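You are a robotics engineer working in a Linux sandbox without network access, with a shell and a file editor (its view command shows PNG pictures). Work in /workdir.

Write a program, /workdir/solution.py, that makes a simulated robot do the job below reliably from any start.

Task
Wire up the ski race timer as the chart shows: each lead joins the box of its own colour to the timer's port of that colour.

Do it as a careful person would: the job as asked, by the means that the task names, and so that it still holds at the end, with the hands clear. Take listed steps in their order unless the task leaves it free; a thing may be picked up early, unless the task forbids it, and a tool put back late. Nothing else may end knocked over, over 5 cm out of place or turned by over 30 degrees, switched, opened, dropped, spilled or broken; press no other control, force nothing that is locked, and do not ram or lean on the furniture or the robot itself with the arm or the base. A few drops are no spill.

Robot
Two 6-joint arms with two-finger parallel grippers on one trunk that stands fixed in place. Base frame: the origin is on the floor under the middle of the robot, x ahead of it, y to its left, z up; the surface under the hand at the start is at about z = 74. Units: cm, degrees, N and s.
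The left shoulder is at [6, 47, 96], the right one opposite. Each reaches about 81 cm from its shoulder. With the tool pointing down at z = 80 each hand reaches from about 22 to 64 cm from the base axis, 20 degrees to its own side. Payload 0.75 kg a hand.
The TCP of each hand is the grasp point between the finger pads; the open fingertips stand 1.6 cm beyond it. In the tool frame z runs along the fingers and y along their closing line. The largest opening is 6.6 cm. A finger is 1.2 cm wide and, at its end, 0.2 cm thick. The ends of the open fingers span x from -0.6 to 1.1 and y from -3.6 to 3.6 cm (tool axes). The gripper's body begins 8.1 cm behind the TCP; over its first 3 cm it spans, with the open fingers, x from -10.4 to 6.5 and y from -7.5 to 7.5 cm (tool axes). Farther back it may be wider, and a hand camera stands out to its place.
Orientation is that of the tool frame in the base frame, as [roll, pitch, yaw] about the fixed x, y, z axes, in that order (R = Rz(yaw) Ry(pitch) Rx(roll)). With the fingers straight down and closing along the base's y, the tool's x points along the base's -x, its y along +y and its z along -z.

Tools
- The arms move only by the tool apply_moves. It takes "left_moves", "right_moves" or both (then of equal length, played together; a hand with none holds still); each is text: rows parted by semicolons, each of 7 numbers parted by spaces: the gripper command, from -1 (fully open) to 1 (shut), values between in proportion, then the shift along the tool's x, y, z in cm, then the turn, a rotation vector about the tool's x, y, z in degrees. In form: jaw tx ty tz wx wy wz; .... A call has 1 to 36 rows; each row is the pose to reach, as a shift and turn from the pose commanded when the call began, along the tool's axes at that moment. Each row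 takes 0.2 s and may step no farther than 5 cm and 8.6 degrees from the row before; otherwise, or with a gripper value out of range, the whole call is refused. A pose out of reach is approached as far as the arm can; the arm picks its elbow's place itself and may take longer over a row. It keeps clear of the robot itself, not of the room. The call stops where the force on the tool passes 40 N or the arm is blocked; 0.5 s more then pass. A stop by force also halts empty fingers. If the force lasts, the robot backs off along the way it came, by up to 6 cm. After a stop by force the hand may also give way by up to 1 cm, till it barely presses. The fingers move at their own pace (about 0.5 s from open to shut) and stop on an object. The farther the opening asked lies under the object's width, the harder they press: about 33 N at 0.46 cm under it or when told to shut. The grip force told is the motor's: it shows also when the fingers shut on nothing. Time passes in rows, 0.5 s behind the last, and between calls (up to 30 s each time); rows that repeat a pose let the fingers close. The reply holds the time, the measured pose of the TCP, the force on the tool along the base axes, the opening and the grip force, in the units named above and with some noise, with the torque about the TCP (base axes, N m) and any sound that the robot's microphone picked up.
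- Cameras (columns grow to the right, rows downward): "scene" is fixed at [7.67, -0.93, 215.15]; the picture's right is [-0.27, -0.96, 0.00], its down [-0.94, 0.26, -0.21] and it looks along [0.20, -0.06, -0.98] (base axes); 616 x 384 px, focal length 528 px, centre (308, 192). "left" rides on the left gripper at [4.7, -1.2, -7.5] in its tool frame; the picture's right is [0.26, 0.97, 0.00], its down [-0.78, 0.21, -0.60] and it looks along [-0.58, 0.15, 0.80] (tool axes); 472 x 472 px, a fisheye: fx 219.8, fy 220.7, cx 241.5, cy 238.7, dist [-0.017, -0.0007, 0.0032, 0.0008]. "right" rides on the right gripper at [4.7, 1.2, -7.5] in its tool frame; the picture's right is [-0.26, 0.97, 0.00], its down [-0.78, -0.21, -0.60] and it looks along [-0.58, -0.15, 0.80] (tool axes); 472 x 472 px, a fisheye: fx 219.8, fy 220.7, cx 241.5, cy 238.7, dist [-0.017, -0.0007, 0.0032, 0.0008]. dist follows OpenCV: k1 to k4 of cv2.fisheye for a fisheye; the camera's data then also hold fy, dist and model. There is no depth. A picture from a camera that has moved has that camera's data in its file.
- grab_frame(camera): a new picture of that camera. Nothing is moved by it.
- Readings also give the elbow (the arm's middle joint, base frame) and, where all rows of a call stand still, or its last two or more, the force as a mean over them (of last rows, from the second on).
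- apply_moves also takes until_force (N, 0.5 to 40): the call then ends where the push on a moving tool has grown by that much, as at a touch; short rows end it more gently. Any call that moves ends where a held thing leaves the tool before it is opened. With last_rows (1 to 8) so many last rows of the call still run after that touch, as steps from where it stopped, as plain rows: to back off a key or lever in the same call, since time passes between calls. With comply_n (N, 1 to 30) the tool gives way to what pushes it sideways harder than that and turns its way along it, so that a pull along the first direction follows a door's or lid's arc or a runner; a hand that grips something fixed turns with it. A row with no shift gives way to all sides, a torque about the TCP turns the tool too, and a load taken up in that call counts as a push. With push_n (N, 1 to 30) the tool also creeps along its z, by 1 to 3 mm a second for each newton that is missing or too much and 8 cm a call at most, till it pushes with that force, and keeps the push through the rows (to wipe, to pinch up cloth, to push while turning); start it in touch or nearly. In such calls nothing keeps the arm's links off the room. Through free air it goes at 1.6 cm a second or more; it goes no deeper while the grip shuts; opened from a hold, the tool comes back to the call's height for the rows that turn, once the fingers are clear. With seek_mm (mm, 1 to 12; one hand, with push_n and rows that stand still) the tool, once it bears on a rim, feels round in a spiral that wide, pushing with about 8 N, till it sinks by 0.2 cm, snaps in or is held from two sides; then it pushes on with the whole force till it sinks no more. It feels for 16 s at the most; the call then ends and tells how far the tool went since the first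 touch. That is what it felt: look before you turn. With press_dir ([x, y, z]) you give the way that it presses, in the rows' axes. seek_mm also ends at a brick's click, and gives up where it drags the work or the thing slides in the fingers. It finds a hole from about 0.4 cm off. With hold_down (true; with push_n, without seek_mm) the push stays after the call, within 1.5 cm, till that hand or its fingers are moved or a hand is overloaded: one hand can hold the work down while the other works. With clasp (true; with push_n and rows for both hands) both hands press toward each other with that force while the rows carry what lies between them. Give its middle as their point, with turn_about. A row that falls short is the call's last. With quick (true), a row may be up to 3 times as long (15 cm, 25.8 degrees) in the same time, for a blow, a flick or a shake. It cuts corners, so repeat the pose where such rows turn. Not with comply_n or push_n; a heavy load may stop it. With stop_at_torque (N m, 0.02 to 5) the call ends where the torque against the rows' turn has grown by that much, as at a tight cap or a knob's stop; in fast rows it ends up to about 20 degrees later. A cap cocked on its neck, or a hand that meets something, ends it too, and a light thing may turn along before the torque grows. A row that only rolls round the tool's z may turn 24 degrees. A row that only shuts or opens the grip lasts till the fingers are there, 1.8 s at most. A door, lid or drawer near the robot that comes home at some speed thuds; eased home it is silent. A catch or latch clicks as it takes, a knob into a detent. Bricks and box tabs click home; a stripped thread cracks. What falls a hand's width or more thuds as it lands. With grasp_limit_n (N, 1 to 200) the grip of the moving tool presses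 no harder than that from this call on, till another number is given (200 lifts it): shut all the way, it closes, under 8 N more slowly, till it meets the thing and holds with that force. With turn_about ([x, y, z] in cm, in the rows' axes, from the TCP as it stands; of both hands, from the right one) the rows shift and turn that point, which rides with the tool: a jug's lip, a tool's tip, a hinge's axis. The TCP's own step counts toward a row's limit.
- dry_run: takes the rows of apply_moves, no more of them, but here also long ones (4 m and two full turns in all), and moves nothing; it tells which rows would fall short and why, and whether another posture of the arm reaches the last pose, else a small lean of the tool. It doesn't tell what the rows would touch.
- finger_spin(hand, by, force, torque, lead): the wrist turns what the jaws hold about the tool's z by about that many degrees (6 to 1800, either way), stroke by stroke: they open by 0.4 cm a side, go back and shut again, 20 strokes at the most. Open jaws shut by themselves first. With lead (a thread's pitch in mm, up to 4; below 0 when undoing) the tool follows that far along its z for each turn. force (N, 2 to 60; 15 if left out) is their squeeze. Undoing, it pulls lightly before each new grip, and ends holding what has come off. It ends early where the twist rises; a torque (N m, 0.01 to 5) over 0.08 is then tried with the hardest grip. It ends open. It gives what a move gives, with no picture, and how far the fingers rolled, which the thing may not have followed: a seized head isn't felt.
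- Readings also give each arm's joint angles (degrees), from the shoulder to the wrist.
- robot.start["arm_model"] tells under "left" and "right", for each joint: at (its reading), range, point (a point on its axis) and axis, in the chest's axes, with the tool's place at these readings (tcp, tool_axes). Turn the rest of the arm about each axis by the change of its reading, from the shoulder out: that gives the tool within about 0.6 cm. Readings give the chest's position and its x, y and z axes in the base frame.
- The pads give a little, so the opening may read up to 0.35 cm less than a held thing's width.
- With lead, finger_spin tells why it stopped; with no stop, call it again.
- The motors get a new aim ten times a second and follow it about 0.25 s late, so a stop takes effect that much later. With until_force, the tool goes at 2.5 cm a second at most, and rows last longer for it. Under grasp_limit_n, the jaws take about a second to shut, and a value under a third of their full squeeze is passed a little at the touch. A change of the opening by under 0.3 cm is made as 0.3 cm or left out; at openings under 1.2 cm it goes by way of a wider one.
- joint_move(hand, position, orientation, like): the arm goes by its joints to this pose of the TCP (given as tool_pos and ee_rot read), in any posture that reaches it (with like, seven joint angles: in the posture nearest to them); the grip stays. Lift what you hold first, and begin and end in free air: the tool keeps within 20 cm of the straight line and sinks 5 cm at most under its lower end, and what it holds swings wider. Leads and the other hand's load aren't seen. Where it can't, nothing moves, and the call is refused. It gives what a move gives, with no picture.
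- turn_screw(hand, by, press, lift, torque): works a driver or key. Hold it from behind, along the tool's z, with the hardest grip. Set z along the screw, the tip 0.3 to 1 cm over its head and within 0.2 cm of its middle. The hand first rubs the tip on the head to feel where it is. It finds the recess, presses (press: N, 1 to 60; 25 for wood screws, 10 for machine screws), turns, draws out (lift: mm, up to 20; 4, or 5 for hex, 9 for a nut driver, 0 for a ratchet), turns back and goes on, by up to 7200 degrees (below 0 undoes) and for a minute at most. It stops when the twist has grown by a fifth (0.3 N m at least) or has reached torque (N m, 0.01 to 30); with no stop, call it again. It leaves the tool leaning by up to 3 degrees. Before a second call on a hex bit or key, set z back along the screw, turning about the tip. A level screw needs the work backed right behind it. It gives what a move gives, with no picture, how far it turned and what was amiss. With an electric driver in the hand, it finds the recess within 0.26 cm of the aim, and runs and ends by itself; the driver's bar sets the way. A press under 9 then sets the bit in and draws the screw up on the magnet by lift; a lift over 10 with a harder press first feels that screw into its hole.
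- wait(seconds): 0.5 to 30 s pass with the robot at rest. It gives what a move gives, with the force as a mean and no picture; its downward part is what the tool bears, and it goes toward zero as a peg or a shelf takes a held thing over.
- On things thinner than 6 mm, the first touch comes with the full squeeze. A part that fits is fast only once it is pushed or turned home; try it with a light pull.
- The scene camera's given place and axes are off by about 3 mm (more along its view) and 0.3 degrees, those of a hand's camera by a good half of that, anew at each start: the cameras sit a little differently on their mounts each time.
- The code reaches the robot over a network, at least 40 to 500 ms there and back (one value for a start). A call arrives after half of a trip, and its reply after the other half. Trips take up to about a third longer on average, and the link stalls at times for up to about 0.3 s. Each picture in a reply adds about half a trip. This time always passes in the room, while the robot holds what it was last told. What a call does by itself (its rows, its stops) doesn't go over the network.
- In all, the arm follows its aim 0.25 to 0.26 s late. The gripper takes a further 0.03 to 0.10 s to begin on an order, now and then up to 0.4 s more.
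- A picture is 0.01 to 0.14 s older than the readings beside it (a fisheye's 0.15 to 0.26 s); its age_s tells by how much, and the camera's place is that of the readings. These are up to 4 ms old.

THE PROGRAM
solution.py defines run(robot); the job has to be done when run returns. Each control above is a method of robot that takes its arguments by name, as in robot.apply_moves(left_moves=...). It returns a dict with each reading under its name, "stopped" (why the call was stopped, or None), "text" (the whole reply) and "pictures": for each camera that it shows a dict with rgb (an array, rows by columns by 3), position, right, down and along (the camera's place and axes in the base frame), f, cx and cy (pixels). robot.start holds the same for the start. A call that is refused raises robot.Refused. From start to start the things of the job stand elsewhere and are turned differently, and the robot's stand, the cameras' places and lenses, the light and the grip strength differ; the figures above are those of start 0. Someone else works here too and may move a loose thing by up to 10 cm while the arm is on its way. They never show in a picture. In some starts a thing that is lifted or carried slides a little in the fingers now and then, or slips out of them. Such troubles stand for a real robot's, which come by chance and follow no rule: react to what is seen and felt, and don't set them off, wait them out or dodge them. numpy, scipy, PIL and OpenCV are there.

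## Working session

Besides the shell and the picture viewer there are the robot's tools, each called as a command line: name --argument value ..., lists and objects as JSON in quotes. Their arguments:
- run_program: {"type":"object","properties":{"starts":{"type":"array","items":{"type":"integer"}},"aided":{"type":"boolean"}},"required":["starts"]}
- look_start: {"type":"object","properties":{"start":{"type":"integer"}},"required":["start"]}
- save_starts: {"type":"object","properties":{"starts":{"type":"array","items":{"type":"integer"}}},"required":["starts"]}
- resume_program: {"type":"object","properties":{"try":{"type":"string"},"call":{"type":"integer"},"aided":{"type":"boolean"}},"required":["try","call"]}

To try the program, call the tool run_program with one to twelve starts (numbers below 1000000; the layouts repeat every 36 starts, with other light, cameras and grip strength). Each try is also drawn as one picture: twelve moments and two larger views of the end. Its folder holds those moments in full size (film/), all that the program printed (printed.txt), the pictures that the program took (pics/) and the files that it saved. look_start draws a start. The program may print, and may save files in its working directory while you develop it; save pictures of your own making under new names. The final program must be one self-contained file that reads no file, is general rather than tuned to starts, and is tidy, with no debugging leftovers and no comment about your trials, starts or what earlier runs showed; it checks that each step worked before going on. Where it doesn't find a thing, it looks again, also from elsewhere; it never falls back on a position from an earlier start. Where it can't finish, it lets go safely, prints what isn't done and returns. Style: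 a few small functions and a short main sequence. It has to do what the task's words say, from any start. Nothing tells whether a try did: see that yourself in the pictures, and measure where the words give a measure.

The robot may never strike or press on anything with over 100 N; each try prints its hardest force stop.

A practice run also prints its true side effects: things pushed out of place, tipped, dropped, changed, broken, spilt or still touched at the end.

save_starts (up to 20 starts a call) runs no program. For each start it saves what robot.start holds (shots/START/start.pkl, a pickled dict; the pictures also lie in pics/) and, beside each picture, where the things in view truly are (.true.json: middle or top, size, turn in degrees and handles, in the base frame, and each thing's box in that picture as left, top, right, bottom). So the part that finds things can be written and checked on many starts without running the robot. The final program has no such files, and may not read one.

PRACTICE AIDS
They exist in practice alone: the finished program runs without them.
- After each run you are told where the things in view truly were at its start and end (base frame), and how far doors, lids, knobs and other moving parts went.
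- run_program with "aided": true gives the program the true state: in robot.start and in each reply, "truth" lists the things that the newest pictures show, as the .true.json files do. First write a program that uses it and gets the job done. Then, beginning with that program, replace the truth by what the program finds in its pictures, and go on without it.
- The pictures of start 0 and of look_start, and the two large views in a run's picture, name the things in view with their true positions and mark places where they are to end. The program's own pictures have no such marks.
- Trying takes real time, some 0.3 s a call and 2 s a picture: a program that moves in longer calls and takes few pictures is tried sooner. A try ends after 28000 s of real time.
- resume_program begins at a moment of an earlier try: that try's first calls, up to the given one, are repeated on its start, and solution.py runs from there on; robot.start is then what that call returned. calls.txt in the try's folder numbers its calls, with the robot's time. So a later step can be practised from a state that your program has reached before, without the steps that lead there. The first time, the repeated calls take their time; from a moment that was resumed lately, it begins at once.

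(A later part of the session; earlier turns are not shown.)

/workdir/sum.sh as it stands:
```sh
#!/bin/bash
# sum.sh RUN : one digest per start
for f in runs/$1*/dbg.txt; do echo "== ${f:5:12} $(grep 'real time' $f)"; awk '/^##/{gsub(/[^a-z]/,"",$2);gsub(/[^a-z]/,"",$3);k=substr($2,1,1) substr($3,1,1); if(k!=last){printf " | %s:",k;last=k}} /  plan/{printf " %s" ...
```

run_program --starts '[30,31,32,33,34,35,36,37,38,39,40,41]' --aided true

```text
start 30: the program ran to its end; ended at 1306 s after 650 calls; force stops 7, the hardest at 41 N; side effects: none; picture: runs/033_start30/film.png
truly, at the start (base frame, cm): green lead middle [42.7, -33.8, 74.3]; green jack plug middle [41.4, -16.8, 74.7], turned 4.0 degrees; green jack plug middle [45.5, -17.2, 74.7], turned -10.0 degrees; red lead middle [42.6, 16.9, 74.3]; red jack plug middle [37.1, 1.6, 74.7], turned 156.0 degrees; red jack plug middle [41.5, -0.4, 74.7], turned -24.0 degrees; yellow lead middle [30.5, -27.7, 74.3]; yellow jack plug middle [24.6, -11.7, 74.7], turned -168.0 degrees; yellow jack plug middle [29.3, -10.8, 74.7], turned 12.0 degrees; blue lead middle [30.2, 34.5, 74.3]; blue jack plug middle [29.0, 17.5, 74.7], turned 4.0 degrees; blue jack plug middle [33.8, 17.8, 74.7], turned 4.0 degrees; wiring chart middle [69.9, 8.2, 87.3], turned -80.0 degrees
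truly, at the end (base frame, cm): green lead middle [35.7, 22.1, 75.8]; green jack plug middle [48.5, 7.8, 78.5], turned 90.0 degrees; green jack plug middle [48.5, 36.0, 78.5], turned 90.0 degrees; red lead middle [34.1, -5.8, 75.3]; red jack plug middle [48.5, -21.0, 78.5], turned 90.0 degrees; red jack plug middle [48.5, 2.6, 78.5], turned 91.0 degrees; yellow lead middle [39.7, 7.4, 77.1]; yellow jack plug middle [48.5, -2.6, 78.5], turned 90.0 degrees; yellow jack plug middle [48.5, 21.5, 78.5], turned -90.0 degrees; blue lead middle [35.9, -22.5, 75.7]; blue jack plug middle [48.4, -7.8, 78.5], turned 91.0 degrees; blue jack plug middle [48.5, -37.0, 78.5], turned 90.0 degrees
All four leads are plugged in.

start 31: the program ran to its end; ended at 1405 s after 751 calls; force stops 3, the hardest at 44 N; side effects: none; picture: runs/033_start31/film.png
truly, at the start (base frame, cm): green lead middle [47.9, -21.6, 74.3]; green jack plug middle [46.0, -4.7, 74.7], turned -2.0 degrees; green jack plug middle [50.9, -4.8, 74.7], turned -2.0 degrees; red lead middle [48.4, 37.0, 74.3]; red jack plug middle [43.6, 21.6, 74.7], turned 158.0 degrees; red jack plug middle [48.1, 19.7, 74.7], turned -22.0 degrees; yellow lead middle [33.8, -16.8, 74.3]; yellow jack plug middle [30.8, 0.0, 74.7], turned -178.0 degrees; yellow jack plug middle [35.6, 0.1, 74.7], turned -178.0 degrees; blue lead middle [30.0, 37.0, 74.3]; blue jack plug middle [31.2, 20.0, 74.7], turned 12.0 degrees; blue jack plug middle [35.9, 21.0, 74.7], turned 12.0 degrees; wiring chart middle [76.2, 19.8, 87.3], turned -90.0 degrees
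truly, at the end (base frame, cm): green lead middle [40.2, 32.1, 76.0]; green jack plug middle [53.5, 17.8, 78.5], turned 89.0 degrees; green jack plug middle [53.5, 46.0, 78.5], turned 90.0 degrees; red lead middle [38.5, 1.6, 75.5]; red jack plug middle [53.5, -11.0, 78.5], turned -90.0 degrees; red jack plug middle [53.5, 12.6, 78.5], turned 90.0 degrees; yellow lead middle [38.4, 20.0, 75.3]; yellow jack plug middle [53.5, 31.5, 78.5], turned -89.0 degrees; yellow jack plug middle [53.5, 7.4, 78.5], turned 93.0 degrees; blue lead middle [42.2, -13.1, 75.7]; blue jack plug middle [53.5, 2.2, 78.5], turned 87.0 degrees; blue jack plug middle [53.4, -27.0, 78.5], turned -91.0 degrees
All four leads are plugged in.

start 32: the program ran to its end; ended at 1196 s after 524 calls; force stops 0; side effects: none; picture: runs/033_start32/film.png
truly, at the start (base frame, cm): green lead middle [34.5, -22.5, 74.4]; green jack plug middle [36.1, -5.4, 74.7], turned 176.0 degrees; green jack plug middle [40.3, -6.8, 74.7], turned 170.0 degrees; red lead middle [39.0, 23.6, 74.3]; red jack plug middle [36.1, 6.8, 74.7], turned 179.0 degrees; red jack plug middle [40.9, 6.7, 74.7], turned -1.0 degrees; yellow lead middle [29.2, -21.1, 74.3]; yellow jack plug middle [24.6, -4.5, 74.7], turned -170.0 degrees; yellow jack plug middle [29.6, -4.3, 74.7], turned -178.0 degrees; blue lead middle [31.9, 29.2, 74.3]; blue jack plug middle [26.6, 13.0, 74.7], turned -10.0 degrees; blue jack plug middle [31.3, 12.2, 74.7], turned -10.0 degrees
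truly, at the end (base frame, cm): green lead middle [35.6, 21.8, 75.9]; green jack plug middle [48.5, 7.8, 78.5], turned 89.0 degrees; green jack plug middle [48.5, 36.0, 78.5], turned -88.0 degrees; red lead middle [36.2, -3.0, 75.9]; red jack plug middle [48.5, -21.0, 78.5], turned -90.0 degrees; red jack plug middle [48.5, 2.6, 78.5], turned -91.0 degrees; yellow lead middle [35.3, 5.8, 76.0]; yellow jack plug middle [48.5, -2.6, 78.5], turned 89.0 degrees; yellow jack plug middle [48.5, 21.5, 78.5], turned 89.0 degrees; blue lead middle [36.5, -22.6, 75.5]; blue jack plug middle [48.3, -7.8, 78.5], turned 90.0 degrees; blue jack plug middle [48.5, -37.0, 78.5], turned 90.0 degrees
All four leads are plugged in.

start 33: the program ran to its end; ended at 1540 s after 823 calls; force stops 10, the hardest at 44 N; side effects: none; picture: runs/033_start33/film.png
truly, at the start (base frame, cm): green lead middle [48.1, -35.3, 74.3]; green jack plug middle [43.2, -19.8, 74.7], turned 22.0 degrees; green jack plug middle [47.7, -18.0, 74.7], turned 22.0 degrees; red lead middle [35.0, 11.0, 74.3]; red jack plug middle [42.8, -4.2, 74.7], turned -144.0 degrees; red jack plug middle [46.6, -1.4, 74.7], turned -144.0 degrees; yellow lead middle [31.4, -33.3, 74.3]; yellow jack plug middle [33.1, -16.4, 74.7], turned 166.0 degrees; yellow jack plug middle [37.8, -17.5, 74.7], turned 166.0 degrees; blue lead middle [28.1, 18.5, 74.1]; blue jack plug middle [30.5, 0.9, 74.7], turned -165.0 degrees; blue jack plug middle [35.1, 3.7, 74.7], turned -169.0 degrees
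truly, at the end (base frame, cm): green lead middle [40.8, 16.6, 76.4]; green jack plug middle [53.5, 2.8, 78.5], turned 89.0 degrees; green jack plug middle [53.5, 31.0, 78.5], turned -89.0 degrees; red lead middle [39.2, -10.1, 75.7]; red jack plug middle [53.5, -26.0, 78.5], turned 89.0 degrees; red jack plug middle [53.5, -2.4, 78.5], turned 94.0 degrees; yellow lead middle [40.8, 1.2, 76.5]; yellow jack plug middle [53.5, -7.6, 78.5], turned 87.0 degrees; yellow jack plug middle [53.5, 16.5, 78.5], turned 89.0 degrees; blue lead middle [43.4, -21.5, 75.8]; blue jack plug middle [53.5, -12.8, 78.5], turned -90.0 degrees; blue jack plug middle [53.5, -42.0, 78.5], turned 90.0 degrees
All four leads are plugged in.

start 34: the program ran to its end; ended at 1709 s after 828 calls; force stops 16, the hardest at 41 N; side effects: none; picture: runs/033_start34/film.png
truly, at the start (base frame, cm): green lead middle [43.9, -20.0, 74.3]; green jack plug middle [37.4, -4.8, 74.7], turned 22.0 degrees; green jack plug middle [41.9, -3.0, 74.7], turned 22.0 degrees; red lead middle [42.6, 30.9, 74.3]; red jack plug middle [40.0, 14.8, 74.7], turned 167.0 degrees; red jack plug middle [44.8, 13.7, 74.7], turned -13.0 degrees; yellow lead middle [38.3, -31.7, 74.3]; yellow jack plug middle [33.6, -15.3, 74.7], turned -172.0 degrees; yellow jack plug middle [38.4, -14.7, 74.7], turned -172.0 degrees; blue lead middle [30.9, 26.3, 74.3]; blue jack plug middle [26.1, 10.0, 74.7], turned -9.0 degrees; blue jack plug middle [30.8, 9.3, 74.7], turned -9.0 degrees
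truly, at the end (base frame, cm): green lead middle [33.7, 21.7, 75.8]; green jack plug middle [48.5, 36.0, 78.5], turned -88.0 degrees; green jack plug middle [48.5, 7.8, 78.5], turned 91.0 degrees; red lead middle [41.3, -2.9, 76.9]; red jack plug middle [48.5, 2.6, 78.5], turned 91.0 degrees; red jack plug middle [48.5, -21.0, 78.5], turned -91.0 degrees; yellow lead middle [39.7, 7.3, 78.8]; yellow jack plug middle [48.5, -2.6, 78.5], turned 88.0 degrees; yellow jack plug middle [48.5, 21.5, 78.5], turned -90.0 degrees; blue lead middle [38.8, -17.3, 76.0]; blue jack plug middle [48.5, -7.8, 78.5], turned 90.0 degrees; blue jack plug middle [48.5, -37.0, 78.5], turned 90.0 degrees
All four leads are plugged in.

start 35: the program ran to its end; ended at 1742 s after 838 calls; force stops 14, the hardest at 58 N; side effects: none; picture: runs/033_start35/film.png
truly, at the start (base frame, cm): green lead middle [42.7, -24.9, 74.3]; green jack plug middle [36.1, -10.0, 74.7], turned 28.0 degrees; green jack plug middle [40.4, -7.7, 74.7], turned 28.0 degrees; red lead middle [38.3, 31.1, 74.3]; red jack plug middle [37.8, 14.1, 74.7], turned -174.0 degrees; red jack plug middle [42.6, 14.6, 74.7], turned 7.0 degrees; yellow lead middle [30.4, -25.2, 74.3]; yellow jack plug middle [25.1, -8.9, 74.7], turned -170.0 degrees; yellow jack plug middle [29.9, -8.1, 74.7], turned -170.0 degrees; blue lead middle [31.9, 18.4, 74.3]; blue jack plug middle [33.4, 1.4, 74.7], turned 13.0 degrees; blue jack plug middle [38.1, 2.5, 74.7], turned 13.0 degrees
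truly, at the end (base frame, cm): green lead middle [40.3, 14.1, 77.4]; green jack plug middle [48.5, 7.8, 78.5], turned 90.0 degrees; green jack plug middle [48.5, 36.0, 78.5], turned -89.0 degrees; red lead middle [37.6, -4.5, 76.6]; red jack plug middle [48.5, 2.6, 78.5], turned 90.0 degrees; red jack plug middle [48.5, -21.0, 78.5], turned -91.0 degrees; yellow lead middle [36.5, 7.5, 75.5]; yellow jack plug middle [48.5, -2.6, 78.5], turned 88.0 degrees; yellow jack plug middle [48.5, 21.5, 78.5], turned -89.0 degrees; blue lead middle [39.6, -15.6, 76.5]; blue jack plug middle [48.5, -7.8, 78.5], turned 91.0 degrees; blue jack plug middle [48.4, -37.0, 78.5], turned 90.0 degrees
All four leads are plugged in.

start 36: the program ran to its end; ended at 1191 s after 593 calls; force stops 0; side effects: none; picture: runs/033_start36/film.png
truly, at the start (base frame, cm): green lead middle [43.7, -31.9, 74.3]; green jack plug middle [37.9, -16.7, 74.7], turned 26.0 degrees; green jack plug middle [42.3, -14.6, 74.7], turned 26.0 degrees; red lead middle [35.0, 12.1, 74.3]; red jack plug middle [34.3, -4.9, 74.7], turned -174.0 degrees; red jack plug middle [39.1, -4.5, 74.7], turned 6.0 degrees; yellow lead middle [29.8, -33.4, 74.3]; yellow jack plug middle [28.2, -16.5, 74.7], turned 177.0 degrees; yellow jack plug middle [33.0, -16.7, 74.7], turned 177.0 degrees; blue lead middle [26.2, 23.9, 74.3]; blue jack plug middle [24.0, 7.0, 74.7], turned 0.0 degrees; blue jack plug middle [28.8, 7.0, 74.7], turned 0.0 degrees
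truly, at the end (base frame, cm): green lead middle [37.2, 18.5, 76.9]; green jack plug middle [48.4, 31.0, 78.5], turned 90.0 degrees; green jack plug middle [48.5, 2.8, 78.5], turned 89.0 degrees; red lead middle [35.4, -13.4, 75.8]; red jack plug middle [48.5, -2.4, 78.5], turned 91.0 degrees; red jack plug middle [48.5, -26.0, 78.5], turned -91.0 degrees; yellow lead middle [36.2, 1.5, 75.9]; yellow jack plug middle [48.4, -7.6, 78.5], turned 90.0 degrees; yellow jack plug middle [48.5, 16.5, 78.5], turned -89.0 degrees; blue lead middle [42.8, -31.1, 77.2]; blue jack plug middle [48.5, -12.8, 78.5], turned -91.0 degrees; blue jack plug middle [48.5, -42.0, 78.5], turned 90.0 degrees
All four leads are plugged in.

start 37: the program ran to its end; ended at 1500 s after 732 calls; force stops 0; side effects: none; picture: runs/033_start37/film.png
truly, at the start (base frame, cm): green lead middle [45.7, -25.5, 74.3]; green jack plug middle [39.9, -10.9, 74.7], turned 32.0 degrees; green jack plug middle [44.0, -8.3, 74.7], turned 32.0 degrees; red lead middle [31.3, 19.5, 74.3]; red jack plug middle [38.1, 3.9, 74.7], turned -149.0 degrees; red jack plug middle [42.3, 6.4, 74.7], turned 31.0 degrees; yellow lead middle [25.0, -26.8, 74.3]; yellow jack plug middle [26.1, -9.8, 74.7], turned 168.0 degrees; yellow jack plug middle [30.8, -10.8, 74.7], turned 168.0 degrees; blue lead middle [36.0, 25.2, 74.4]; blue jack plug middle [27.5, 10.1, 74.7], turned 163.0 degrees; blue jack plug middle [32.2, 8.9, 74.8], turned 166.0 degrees
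truly, at the end (base frame, cm): green lead middle [41.3, 13.5, 77.6]; green jack plug middle [48.5, 7.8, 78.5], turned 90.0 degrees; green jack plug middle [48.5, 36.0, 78.5], turned -88.0 degrees; red lead middle [39.7, -13.8, 77.5]; red jack plug middle [48.4, 2.6, 78.5], turned -90.0 degrees; red jack plug middle [48.4, -21.0, 78.5], turned 87.0 degrees; yellow lead middle [38.2, 3.9, 76.2]; yellow jack plug middle [48.5, -2.6, 78.5], turned 80.0 degrees; yellow jack plug middle [48.5, 21.5, 78.5], turned -89.0 degrees; blue lead middle [41.0, -14.7, 77.4]; blue jack plug middle [48.4, -7.8, 78.5], turned 95.0 degrees; blue jack plug middle [48.5, -37.0, 78.5], turned -92.0 degrees
All four leads are plugged in.

start 38: the program ran to its end; ended at 1254 s after 607 calls; force stops 4, the hardest at 60 N; side effects: none; picture: runs/033_start38/film.png
truly, at the start (base frame, cm): green lead middle [42.6, -25.6, 74.4]; green jack plug middle [37.0, -10.2, 74.7], turned 16.0 degrees; green jack plug middle [41.6, -8.8, 74.7], turned 16.0 degrees; red lead middle [38.2, 18.3, 74.3]; red jack plug middle [36.2, 1.4, 74.7], turned -178.0 degrees; red jack plug middle [41.0, 1.5, 74.7], turned 2.0 degrees; yellow lead middle [40.9, -36.5, 74.3]; yellow jack plug middle [38.2, -19.7, 74.7], turned -179.0 degrees; yellow jack plug middle [42.9, -19.6, 74.7], turned -179.0 degrees; blue lead middle [31.2, 24.3, 74.3]; blue jack plug middle [25.9, 8.2, 74.7], turned -11.0 degrees; blue jack plug middle [30.6, 7.3, 74.7], turned -11.0 degrees
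truly, at the end (base frame, cm): green lead middle [35.3, 18.0, 76.3]; green jack plug middle [48.5, 7.8, 78.5], turned 90.0 degrees; green jack plug middle [48.5, 36.0, 78.5], turned -89.0 degrees; red lead middle [33.5, -6.4, 75.5]; red jack plug middle [48.4, -21.0, 78.5], turned -90.0 degrees; red jack plug middle [48.4, 2.6, 78.5], turned -91.0 degrees; yellow lead middle [37.7, 3.4, 76.5]; yellow jack plug middle [48.5, -2.6, 78.5], turned 88.0 degrees; yellow jack plug middle [48.5, 21.5, 78.5], turned -89.0 degrees; blue lead middle [38.4, -17.5, 76.3]; blue jack plug middle [48.5, -7.8, 78.5], turned 90.0 degrees; blue jack plug middle [48.5, -37.0, 78.5], turned -92.0 degrees
All four leads are plugged in.

start 39: the program ran to its end; ended at 1386 s after 587 calls; force stops 9, the hardest at 42 N; side effects: none; picture: runs/033_start39/film.png
truly, at the start (base frame, cm): green lead middle [44.6, -26.3, 74.3]; green jack plug middle [40.2, -9.8, 74.7], turned 7.0 degrees; green jack plug middle [45.0, -9.3, 74.7], turned 7.0 degrees; red lead middle [36.1, 32.2, 74.3]; red jack plug middle [41.2, 16.0, 74.7], turned -154.0 degrees; red jack plug middle [45.5, 18.1, 74.7], turned 26.0 degrees; yellow lead middle [25.1, -33.5, 74.3]; yellow jack plug middle [25.1, -16.5, 74.7], turned 172.0 degrees; yellow jack plug middle [29.8, -17.1, 74.7], turned 172.0 degrees; blue lead middle [31.9, 17.0, 74.3]; blue jack plug middle [31.4, 0.0, 74.7], turned 6.0 degrees; blue jack plug middle [36.1, 0.5, 74.7], turned 6.0 degrees
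truly, at the end (base frame, cm): green lead middle [36.8, 20.6, 77.3]; green jack plug middle [48.5, 36.0, 78.5], turned -88.0 degrees; green jack plug middle [48.4, 7.8, 78.5], turned 90.0 degrees; red lead middle [39.2, -1.1, 77.2]; red jack plug middle [48.5, 2.6, 78.5], turned -90.0 degrees; red jack plug middle [48.5, -21.0, 78.5], turned -90.0 degrees; yellow lead middle [35.5, 9.5, 75.9]; yellow jack plug middle [48.5, -2.6, 78.5], turned 89.0 degrees; yellow jack plug middle [48.5, 21.5, 78.5], turned 90.0 degrees; blue lead middle [36.3, -22.6, 75.8]; blue jack plug middle [48.5, -7.8, 78.5], turned 91.0 degrees; blue jack plug middle [48.5, -37.0, 78.5], turned 90.0 degrees
All four leads are plugged in.

start 40: the program ran to its end; ended at 1215 s after 591 calls; force stops 2, the hardest at 40 N; side effects: none; picture: runs/033_start40/film.png
truly, at the start (base frame, cm): green lead middle [42.6, -16.7, 74.3]; green jack plug middle [37.2, -0.6, 74.7], turned 10.0 degrees; green jack plug middle [42.0, 0.3, 74.7], turned 10.0 degrees; red lead middle [47.9, 23.9, 76.7]; red jack plug middle [38.8, 11.2, 74.7], turned 155.0 degrees; red jack plug middle [43.2, 9.2, 74.7], turned 156.0 degrees; yellow lead middle [27.0, -34.6, 74.3]; yellow jack plug middle [27.1, -17.6, 74.7], turned 171.0 degrees; yellow jack plug middle [31.8, -18.3, 74.7], turned 171.0 degrees; blue lead middle [36.2, 22.6, 74.3]; blue jack plug middle [26.4, 8.7, 74.7], turned -27.0 degrees; blue jack plug middle [30.7, 6.5, 74.7], turned -27.0 degrees
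truly, at the end (base frame, cm): green lead middle [35.9, 16.9, 75.5]; green jack plug middle [48.5, 36.0, 78.5], turned 90.0 degrees; green jack plug middle [48.5, 7.8, 78.5], turned 89.0 degrees; red lead middle [35.5, -7.2, 76.7]; red jack plug middle [48.5, -21.0, 78.5], turned -90.0 degrees; red jack plug middle [48.5, 2.6, 78.5], turned -91.0 degrees; yellow lead middle [38.8, 5.2, 76.7]; yellow jack plug middle [48.5, -2.6, 78.5], turned 89.0 degrees; yellow jack plug middle [48.5, 21.5, 78.5], turned -89.0 degrees; blue lead middle [38.2, -16.9, 76.3]; blue jack plug middle [48.5, -7.8, 78.5], turned 90.0 degrees; blue jack plug middle [48.5, -37.0, 78.5], turned 91.0 degrees
All four leads are plugged in.

start 41: the program ran to its end; ended at 1214 s after 606 calls; force stops 5, the hardest at 40 N; side effects: none; picture: runs/033_start41/film.png
truly, at the start (base frame, cm): green lead middle [37.8, -19.3, 74.3]; green jack plug middle [37.6, -2.0, 74.7], turned -17.0 degrees; green jack plug middle [42.3, -3.4, 74.7], turned -17.0 degrees; red lead middle [37.5, 31.0, 74.3]; red jack plug middle [39.5, 14.1, 74.7], turned -165.0 degrees; red jack plug middle [44.1, 15.4, 74.7], turned 15.0 degrees; yellow lead middle [27.3, -32.1, 74.3]; yellow jack plug middle [28.0, -15.1, 74.7], turned 170.0 degrees; yellow jack plug middle [32.7, -15.9, 74.7], turned 170.0 degrees; blue lead middle [21.2, 15.3, 72.3]; blue jack plug middle [24.7, -0.9, 74.7], turned -155.0 degrees; blue jack plug middle [29.0, 1.1, 74.7], turned -154.0 degrees
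truly, at the end (base frame, cm): green lead middle [38.6, 19.0, 76.7]; green jack plug middle [48.5, 7.8, 78.5], turned 90.0 degrees; green jack plug middle [48.5, 36.0, 78.5], turned -88.0 degrees; red lead middle [36.0, -7.2, 76.1]; red jack plug middle [48.5, 2.6, 78.5], turned 91.0 degrees; red jack plug middle [48.5, -21.0, 78.5], turned -90.0 degrees; yellow lead middle [37.6, 1.6, 76.7]; yellow jack plug middle [48.5, -2.6, 78.5], turned 90.0 degrees; yellow jack plug middle [48.5, 21.5, 78.5], turned 91.0 degrees; blue lead middle [38.0, -18.9, 76.4]; blue jack plug middle [48.5, -37.0, 78.5], turned -93.0 degrees; blue jack plug middle [48.5, -7.8, 78.5], turned -91.0 degrees
All four leads are plugged in.
```

```bash
cd /workdir; ls; wc -l src/*.py; cat build.sh; ./sum.sh 033
```

```text
build.sh
caltest.py
exp.py
exp1.py
exp10.py
exp11.py
exp12.py
exp2.py
exp3.py
exp4.py
exp5.py
exp6.py
exp7.py
exp8.py
exp9.py
face.py
fitkin.py
geo.py
kin.py
layout.py
m2.py
m3.py
maps.py
mont.py
off.py
old
ortho.py
pics
pics.py
rep.sh
runs
sceneortho.py
sfm.py
shots
show.py
solution.py
src
start0
sum.sh
t1.py
t2.py
t3.py
t4.py
t5.py
t6.py
tri.py
u1.py
u2.py
u3.py
u4.py
v
w1.py
w10.py
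w11.py
w12.py
w13.py
w14.py
w15.py
w16.py
w17.py
w18.py
w19.py
w2.py
w20.py
w21.py
w3.py
w4.py
w5.py
w6.py
w7.py
w8.py
w9.py
z1.py
z2.py
z3.py
z4.py
z5.py
   94 src/10_base.py
   73 src/20_view.py
  160 src/30_arm.py
   69 src/40_cal.py
  126 src/50_find.py
  243 src/60_plan.py
  289 src/70_act.py
   96 src/80_main.py
   57 src/99_dev.py
 1207 total
#!/bin/bash
# build.sh [replay-run call] : development build;  build.sh final : the final program
cd /workdir
if [ "$1" = final ]; then cat src/[1-8]*.py | grep -v '^ *dbg(' > solution.py; python3 -c "import solution"; exit; fi
{ cat src/[1-8]*.py $EXTRA; if [ -n "$1" ]; then echo "_REPLAY=('$(ls -d /workdir/runs/$1*)',$2)"; else echo "_REPLAY=None"; fi; cat src/99_dev.py; } > solution.py
python3 -c "import solution"
== 033_start30/ real time 2424 calls 650
 | yp: r r55 P55 s2.95 | bp: P55 s2.95 | bb: r35 P s3.03 | yb: r45 r45 P55 s2.98 | gp: r55 P55 s3.11 | gb: r20 P20 s3.06 | rp: P35 s3.02 | rb: r35[HELD@496] T r45 P55 s3.04 s2.86 s3.03 s2.92 s3.0 s2.87 s3.01 s3.01 s3.04 s2.92 s3.08
== 033_start31/ real time 2598 calls 751
 | yp: r45 P55 s3.05 | bp: P55 s3.09 | bb: r45 P55 s3.01 | yb: r20[HELD@251] T P35 s3.08 | gp: r55 r P55 s3.07 | gb: r P55 s3.01 | rp: r55 P55 s3.01 | rb: r55 P20 s2.53 s3.06 s4.76 s3.03 s2.9 s2.94 s2.99 s3.02 s3.0 s3.09 | yp: P s3.1 s3.11 s2.9 s2.91 s2.98 s3.0 s3.03 s3.06 s3.03
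== 033_start32/ real time 2263 calls 524
 | yp: r55 P35 s3.05 | bp: P55 s2.92 | bb: r45 P35 s3.13 | yb: r55 P55 s3.05 | gp: r35 P45 s3.1 | gb: r45 P55 s3.03 | rp: P20 s3.07 | rb: r20 P55 s3.12 s3.01 s2.92 s3.04 s2.99 s2.97 s3.01 s3.02 s3.06
== 033_start33/ real time 2943 calls 823
 | yp: P55 s3.04 | bp: r45 P55 s3.05 | bb: r20 P55 s3.02 | yb: r45 r45 P s3.0 | gp: r r55 P55 s3.05 | gb: r20 P s3.0 | rp: P20 s3.01 | rb: P35[GOAL@566] P35[GOAL@593] P45[GOAL@621] P45[GOAL@650] r r[GOAL@704] T P35 s3.07 s2.86 s2.96 s3.01 s2.98 s3.0 s2.99 s2.99 s2.97 s3.01
== 033_start34/ real time 3637 calls 828
 | yp: r P55 s3.0 | bp: P55 s2.9 | bb: r35 P55 s3.01 | yb: r55 P55[HELD@249] T r20 P45 s3.02 | gp: P20 s3.06 | gb: T P45 s2.98 | rp: r45 P45 s3.06 | rb: T r P55 s3.08 s2.94 s2.86 s3.01 s2.91 s2.14 s2.96 s4.14 s2.85 s3.0 s3.01 s3.04 | gp: P[GOAL@687] P[BAD@711] P[BAD@735] r20 P20 s2.99 s2.94 s3.03 s3.01 s2.93 s2.98 s2.97 s2.93 s2.98
== 033_start35/ real time 3200 calls 838
 | yp: r55[HELD@63] T P[NONE@100] P[NONE@118] P[NONE@136] r[NONE@154] P55[HELD@173] T P35 s3.04 | bp: r20 P20 s2.97 | bb: r35 P20 s2.99 | yb: r55 P20 s2.99 | gp: r[NONE@434] r[NONE@452] P55 s2.51 s2.48 s2.92 | gb: T r r35 P20 s3.07 | rp: P55 s2.87 s2.98 | rb: r[GOAL@708] r20 P55 s3.06 s3.01 s2.98 s2.92 s2.97 s2.84 s3.02 s3.04 s2.98 s3.02
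== 033_start36/ real time 2328 calls 593
 | yp: P55 s3.07 | bp: r55 r55 P55 s3.06 | bb: r45 r r45 P55 s3.01 | yb: r55 r55 P55 s3.04 | gp: P55 s3.08 | gb: r45 P s3.04 | rp: P20 s3.05 | rb: r P45 s2.96 s2.98 s3.03 s2.98 s3.01 s3.05 s2.94 s3.04 s2.95
== 033_start37/ real time 3149 calls 732
 | yp: r45 P35 s3.03 | bp: r55 P55 s3.03 | bb: r55 P55 s3.1 | yb: r[CORD@244] T r55 r20 r20 r20 r55 P55 s2.94 | gp: P35 s3.06 | gb: r r r45 P55 s3.03 | rp: r20 P20 s3.02 | rb: r[CORD@642] T P55 s3.01 s2.98 s2.95 s3.07 s3.09 s2.98 s3.0 s2.89 s2.91
== 033_start38/ real time 2590 calls 607
 | yp: P55 s3.0 | bp: r[GOAL@99] r20 P55 s2.95 | bb: r35 r20 P55 s3.09 | yb: T r P55 s3.02 | gp: r r P20 s2.98 | gb: r P55 s3.05 | rp: P45 s2.9 | rb: r55 P55 s3.0 s2.96 s2.97 s3.03 s2.92 s2.96 s2.98 s2.92 s2.9
== 033_start39/ real time 2636 calls 587
 | yp: r55 P55 s2.86 s3.0 | bp: r45 P35 s3.03 | bb: r35 P55 s3.15 | yb: r45 P20 s3.04 | gp: P55 s3.02 | gb: P20 s3.06 | rp: r P20 s3.01 | rb: T T r P55 s3.05 s2.97 s2.97 s3.07 s2.97 s2.95 s3.05 s2.99 s3.0
== 033_start40/ real time 2505 calls 591
 | yp: r45 r55 P55 s3.02 | bp: P45 s2.99 | bb: P20 s3.05 | yb:[NOPLAN@215] T r[REACH@245] r r35 P55 s2.92 | gp: r45 P35[GOAL@376] P20 s3.04 | gb: P35 s2.99 | rp: P55 s2.93 | rb: r45 P55 s3.08 s2.99 s2.98 s2.96 s2.98 s2.94 s2.99 s2.95 s2.99
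== 033_start41/ real time 2588 calls 606
 | yp: r20 P55 s3.07 | bp: r P45[HELD@146] r20 r35 T P55 s3.07 | bb: P35 s2.55 s3.03 | yb: r55 P55 s2.98 | gp: P20 s3.02 | gb: r P55 s2.99 | rp: P s3.01 | rb: r P45 s3.0 s2.99 s3.0 s3.08 s2.97 s2.98 s3.06 s2.98 s3.05
```

```bash
cd /workdir; cat src/10_base.py src/20_view.py src/30_arm.py
```

```text
"""Wire up the ski race timer: each lead joins the box of its colour to the timer's port of that colour.

Lengths are in cm, angles in degrees, poses are 4 x 4 matrices in the base frame. A plug's pose has its
origin in the middle of the coloured body and its x axis along the pin; a socket's x axis points into it.
"""
import collections
import contextlib
import functools
import itertools

import cv2
import numpy as np
from numpy.linalg import inv, norm, solve
from scipy.ndimage import gaussian_filter, map_coordinates
from scipy.optimize import minimize
from scipy.spatial.transform import Rotation
from scipy.stats import siegelslopes

COLOURS = ("green", "red", "yellow", "blue")
HUES = np.array([(-0.7, 1, -0.3), (1, -0.6, -0.4), (0.6, 0.4, -1), (-0.7, -0.3, 1)]) * [[1.6], [0.85], [0.75], [0.8]]
TABLE, EDGE = 74.0, 21.3                         # the table's height, until it is measured, and its near edge
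SOCKET_HEIGHT, DISC = 4.5, 1.45                  # a socket over the table, the radius of the disc round it
RADIUS, HALF, BOOT, PIN = 0.725, 1.5, 1.045, 3.0  # a plug: its body's radius and half length, boot and pin
CORD = 54                                        # a lead's length
OPEN, AJAR = 6.6, 2.5                            # openings of the fingers
LEAN = 30                                        # of the fingers, out of the vertical toward a held plug's pin
JOINTS = [0, 1, 3, 4, 5, 6]                      # the joints that move, among the seven that are read
STIFFNESS = np.array([2.4, 4.5, 4.5, 1.4, 3, 1])  # of these joints, N m for a degree


class Trouble(Exception):
    """A step did not work."""


class Absent(Trouble):
    """A thing is not where it was seen."""


class Covered(Trouble):
    """A cord lies across a plug."""


# ---------------------------------------------------------------- geometry

def twist(shift, turn=(0, 0, 0)):
    matrix = np.eye(4)
    matrix[:3, :3] = cv2.Rodrigues(np.radians(np.asarray(turn, float)))[0]
    matrix[:3, 3] = shift
    return matrix


def pose(position=(0, 0, 0), yaw=0.0, pitch=0.0, roll=0.0):
    """A pose whose x axis is turned left by yaw and up by pitch, and rolled about itself."""
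    return twist(position, (0, 0, yaw)) @ twist(0, (0, -pitch, 0)) @ twist(0, (roll, 0, 0))


def tool_pose(position=(0, 0, 0), yaw=0.0, lean=0.0, roll=0.0):
    """The tool with its camera facing yaw and its fingers leaning that way out of the vertical."""
    return pose(position, yaw, roll=roll) @ pose(pitch=lean) @ np.diag([-1.0, 1, -1, 1])


def turn_of(matrix):
    return Rotation.from_matrix(matrix[:3, :3]).as_rotvec(degrees=True)


def yaw_of(matrix):
    return np.degrees(np.arctan2(matrix[1, 0], matrix[0, 0]))


def distance(one, other):
    return norm((one - other)[:3, 3])


def apply(matrix, points):
    return np.asarray(points) @ matrix[:3, :3].T + matrix[:3, 3]


def grid(*ranges):
    return np.squeeze(np.stack(np.meshgrid(*ranges, indexing="ij"), -1))


def between(start, end):
    """Poses from start to end, without the start, no farther apart than a row may step."""
    shift, turn = end[:3, 3] - start[:3, 3], turn_of(inv(start) @ end)
    count = int(max(norm(shift) / 4.5, norm(turn) / 8)) + 1
    return [twist(shift * k / count) @ start @ twist(0, turn * k / count) for k in range(1, count + 1)]


def climb(score, steps):
    """The values near zero that give the highest score, searched with these first steps."""
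    simplex = np.r_[np.zeros((1, len(steps))), np.eye(len(steps))]
    options = {"initial_simplex": simplex, "xatol": 0.02, "fatol": 1.0}
    return minimize(lambda x: -score(x * steps), simplex[0], method="Nelder-Mead", options=options).x * steps


# ---------------------------------------------------------------- pictures

class View:
    """A hand camera's picture, with the posture it was taken in."""

    def __init__(self, arm, picture):
        self.arm, self.rgb, self.angles = arm, picture["rgb"], arm.angles()
        self.read = twist(picture["position"], turn_of(np.c_[picture["right"], picture["down"], picture["along"]]))
        self.centre = np.array([picture["cx"], picture["cy"]])
        self.focal = np.array([picture["f"], picture["fy"]])
        self.lens = [*picture["dist"][::-1], 1]
        self.pose = self.corrected(arm.error)

    def corrected(self, error):
        """The camera's pose, given the errors of the joints' readings and of the camera's mount."""
        change = self.arm.forward(self.angles + error[:6])[0] @ inv(self.arm.forward(self.angles)[0])
        return change @ self.read @ twist(error[6:9], error[9:])

    def pixels(self, points):
        local = apply(inv(self.pose), points)
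        radius = np.hypot(local[..., 0], local[..., 1]) + 1e-9
        angle = np.arctan2(radius, local[..., 2])
        return self.centre + self.focal * local[..., :2] * (angle * np.polyval(self.lens, angle ** 2) / radius)[..., None]

    def rays(self, pixels):
        """Directions in the camera's own axes."""
        flat = (pixels - self.centre) / self.focal
        angle = radius = norm(flat, axis=-1) + 1e-9
        for _ in range(6):
            angle = radius / np.polyval(self.lens, angle ** 2)
        return np.concatenate([flat * (np.sin(angle) / radius)[..., None], np.cos(angle)[..., None]], -1)

    def sample(self, image, points):
        """What an image of this view holds at a grid of points in the room."""
        return cv2.remap(image, self.pixels(points).astype(np.float32), None, cv2.INTER_LINEAR)

    def soft(self):
        return cv2.GaussianBlur(self.rgb.astype(np.float32), (0, 0), 0.7)

    def tints(self):
        """How strongly each pixel shows each of the colours, and, in a last layer, how dark it is."""
        light = cv2.medianBlur(self.rgb, 71)[..., 1:2] / self.arm.white[1]
        r, g, b = np.moveaxis(self.soft / self.arm.white / light.clip(0.7, 1.1), 2, 0)
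        return np.dstack([5.5 * (g - np.maximum(r, b)), 2 * (r - np.maximum(g, b)) - 0.1, 2.3 * (np.minimum(r, g) - 1.15 * b),
                          2.2 * (b - np.maximum(r, g)), 1.5 - 2.2 * np.max([r, g, b], axis=0)]).clip(0, 1).astype(np.float32)

    def hues(self):
        """For each colour an image that is brighter where the picture leans toward that colour."""
        return dict(zip(COLOURS, np.moveaxis(self.soft / self.arm.white @ HUES.T, 2, 0)))

    def contrast(self, colour, curves, reach):
        """How well curves in the room lie on edges of the picture that have the colour on their left."""
        pixels = self.pixels(curves)
        along = np.gradient(pixels, axis=-2)
        normal = reach * along[..., ::-1] * (1, -1) / norm(along, axis=-1, keepdims=True)
        where = np.moveaxis(np.array([pixels + normal, pixels - normal])[..., ::-1], -1, 0)
        left, right = map_coordinates(self.hues[colour], where, order=1)
        return np.sqrt(np.maximum(left - right + 0.01, 0)).mean()


def mosaic(views, points, normal):
    """The tints of a plane, given as a grid of points, put together from the views that see it best."""
    total, weights = 0, 1e-12
    for view in views:
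        ray = view.pose[:3, 3] - points
        weight = view.sample(view.arm.unhidden, points) * np.maximum(ray @ normal, 0) / norm(ray, axis=-1) ** 4
        total, weights = total + view.sample(view.tints, points) * weight[..., None], weights + weight
    return (total / weights[..., None]).astype(np.float32)


# ---------------------------------------------------------------- the arms

class Arm:
    """One arm. It is given true poses and works out the commands that take it there."""

    def __init__(self, robot, hand):
        model, chest = robot.start["arm_model"][hand], np.array(robot.start["chest position"])
        self.robot, self.hand, self.reply = robot, hand, robot.start
        self.side = 1 if hand == "left" else -1
        self.zero, self.limits = np.array(model["at"])[JOINTS], np.array(model["range"])[JOINTS]
        self.points, self.axes = np.array(model["point"])[JOINTS] + chest, np.array(model["axis"])[JOINTS]
        self.axes /= norm(self.axes, axis=1, keepdims=True)
        self.rest = twist(model["tcp"] + chest, turn_of(np.array(model["tool_axes"]).T))
        self.error = np.zeros(12)                # of the six joints' readings, then of the camera's mount
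        self.trail = np.zeros((2, 6))            # how far each joint trails its aim, turning back and forward
        self.command, self.unhidden, self.white = self.reading(), None, None
        self.opening, self.astray = OPEN, True   # astray: the commanded pose is known only roughly
        self.snaps = 0                           # how many have been heard

    def forward(self, angles):
        """The tool's pose at these joint angles, and its Jacobian."""
        matrix, axes, points = np.eye(4), [], []
        for axis, point, angle in zip(self.axes, self.points, angles - self.zero):
            axes.append(matrix[:3, :3] @ axis)
            points.append(apply(matrix, point))
            matrix = matrix @ twist(point, axis * angle) @ twist(-point)
        matrix = matrix @ self.rest
        return matrix, np.r_[np.cross(axes, matrix[:3, 3] - points).T, np.transpose(axes)]

    def inverse(self, target, angles):
        """The joint angles for a pose, searched from the given ones; None if it is out of reach."""
        for _ in range(30):
            matrix, jacobian = self.forward(angles)
            miss = np.r_[target[:3, 3] - matrix[:3, 3], np.radians(turn_of(target @ inv(matrix)))]
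            step = np.degrees(solve(jacobian, miss))
            angles = angles + step / max(1, abs(step).max() / 40)
            if abs(step).max() < 0.02:
                return angles
        return None

    def posture(self, target, spare=4):
        """The joint readings for a true pose, elbow and wrist bent with degrees to spare; None if there are none."""
        wrist = apply(target @ inv(self.rest), self.points[4]) - self.points[1]
        if norm(wrist) > 59.1 - 0.15 * spare:
            return None
        heading = -np.degrees(np.arctan2(wrist[1], wrist[0]))
        angles = self.inverse(target, np.array([heading, 15, 100, 0, 55, heading + yaw_of(-target)]))
        if angles is None:
            return None
        if angles[4] < 0:
            angles += (0, 0, 0, 180, -2 * angles[4], 180)
        angles = (angles + 180) % 360 - 180 - self.error[:6]
        free = np.min([angles - self.limits[:, 0], self.limits[:, 1] - angles]) > 2 + spare
        return angles if free and angles[4] > 10 + spare and abs(angles[3]) < 156 - 4 * spare else None

    def reach(self, target):
        angles = self.posture(target, spare=0)
        if angles is None:
            raise Trouble(f"the {self.hand} arm cannot reach a pose")
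        return angles

    def reading(self):
        turn = Rotation.from_euler("xyz", self.reply[self.hand + "_ee_rot"], degrees=True)
        return twist(self.reply[self.hand + "_tool_pos"], turn.as_rotvec(degrees=True))

    def angles(self):
        coarse = np.array(self.reply[self.hand + "_joint angles"])[JOINTS]
        fine = self.inverse(self.reading(), coarse)
        return coarse if fine is None or abs(fine - coarse).max() > 2 else fine

    def pose(self):
        return self.forward(self.angles() + self.error[:6])[0]

    def width(self):
        return self.reply[self.hand + "_width"]

    def look(self):
        return View(self, self.robot.grab_frame(camera=self.hand)["pictures"][self.hand])

    def play(self, aims, **options):
        """Send joint aims as rows, and tell whether they all ran."""
        commands = [self.command]
        for aim in aims:
            commands += between(commands[-1], self.forward(aim)[0])
        for first in range(1, len(commands), 36):
            steps = [inv(self.command) @ command for command in commands[first:first + 36]]
            rows = [(1 - 2 * self.opening / OPEN, *step[:3, 3], *turn_of(step)) for step in steps]
            text = ";".join(" ".join(f"{value:.4f}" for value in row) for row in rows)
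            self.reply = self.robot.apply_moves(**{self.hand + "_moves": text}, **options)
            self.command = self.command @ steps[-1]
            self.snaps += "snap" in self.reply["text"]
            if self.reply["stopped"] or "out of reach" in self.reply["text"]:
                self.command, self.astray = self.forward(self.angles() + self.trail.mean(0))[0], True
                return False
        return True

    def jump(self, target):
        """Go to a pose in free air, whatever was commanded before."""
        angles = self.reach(target)
        command = self.forward(angles)[0]
        turn = Rotation.from_matrix(command[:3, :3]).as_euler("xyz", degrees=True)
        try:
            self.reply = self.robot.joint_move(hand=self.hand, position=command[:3, 3].tolist(),
                                               orientation=turn.tolist(), like=np.insert(angles, 2, 0).tolist())
            self.command, self.astray = command, False
        except self.robot.Refused:
            self.move(target)

    def way(self, start, end, step):
        """Joint angles from one posture to another that take the TCP along a straight line."""
        first, last = self.forward(start)[0][:3, 3], self.forward(end)[0][:3, 3]
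        count = int(max(norm(last - first) / step, abs(end - start).max() / (2.2 * step))) + 1
        for part in np.arange(1, count + 1) / count:
            angles = start + part * (end - start)
            for _ in range(4):
                matrix, jacobian = self.forward(angles)
                angles[:3] += np.degrees(solve(jacobian[:3, :3], first + part * (last - first) - matrix[:3, 3]))
            yield angles

    def lag(self):
        angles = self.angles()
        aim = self.inverse(self.command, angles)
        return np.zeros(6) if aim is None else aim - angles

    def move(self, *targets, step=3.0, learn=True):
        """Go through poses, aiming each joint ahead by as much as it has been seen to trail."""
        path, aims, lag = [self.angles()], [], self.lag()
        for target in targets:
            for angles in self.way(path[-1], self.reach(target), step):
                turn = angles - path[-1]
                lag = np.where(abs(turn) > 0.1, np.where(turn > 0, self.trail[1], self.trail[0]), lag)
                path.append(angles)
                aims.append(angles + lag)
        if not self.play(aims + aims[-1:]):
            raise Trouble(f"the {self.hand} arm did not get to its goal")
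        if learn and not self.astray:
            moved = (self.angles() - path[max(len(path) - 3, 0)]) * np.sign(turn)
            for joint in np.nonzero((moved > 0.15) & (abs(turn) > 0.1))[0]:
                side = int(turn[joint] > 0)
                self.trail[side, joint] += 0.7 * (self.lag()[joint].clip(-3.5, 1.5) - self.trail[side, joint])

    def press(self, target, axes, forces, rolls=0):
        """Press at a pose with one force after another: each soft joint is aimed ahead by what its share takes."""
        angles = self.reach(target)
        jacobian = self.forward(angles)[1]
        onward = solve(jacobian, np.r_[axes[:3, 0], 0, 0, 0]) > 0
        leads = np.array(forces) @ axes[:3, :3].T @ jacobian[:3] / 100 / STIFFNESS
        leads *= min(1, 7 / abs(leads).max())
        leads[:, 5] += rolls
        self.play(angles + np.where(onward, self.trail[1], self.trail[0]) + leads)

    def relax(self):
        """Stay, but stop pressing on anything."""
        self.play([self.angles() + self.trail.mean(0)] * 2)

    def grip(self, opening, squeeze=200):
        self.opening = opening
        self.play([self.angles() + self.lag()] * 3, grasp_limit_n=squeeze)
```

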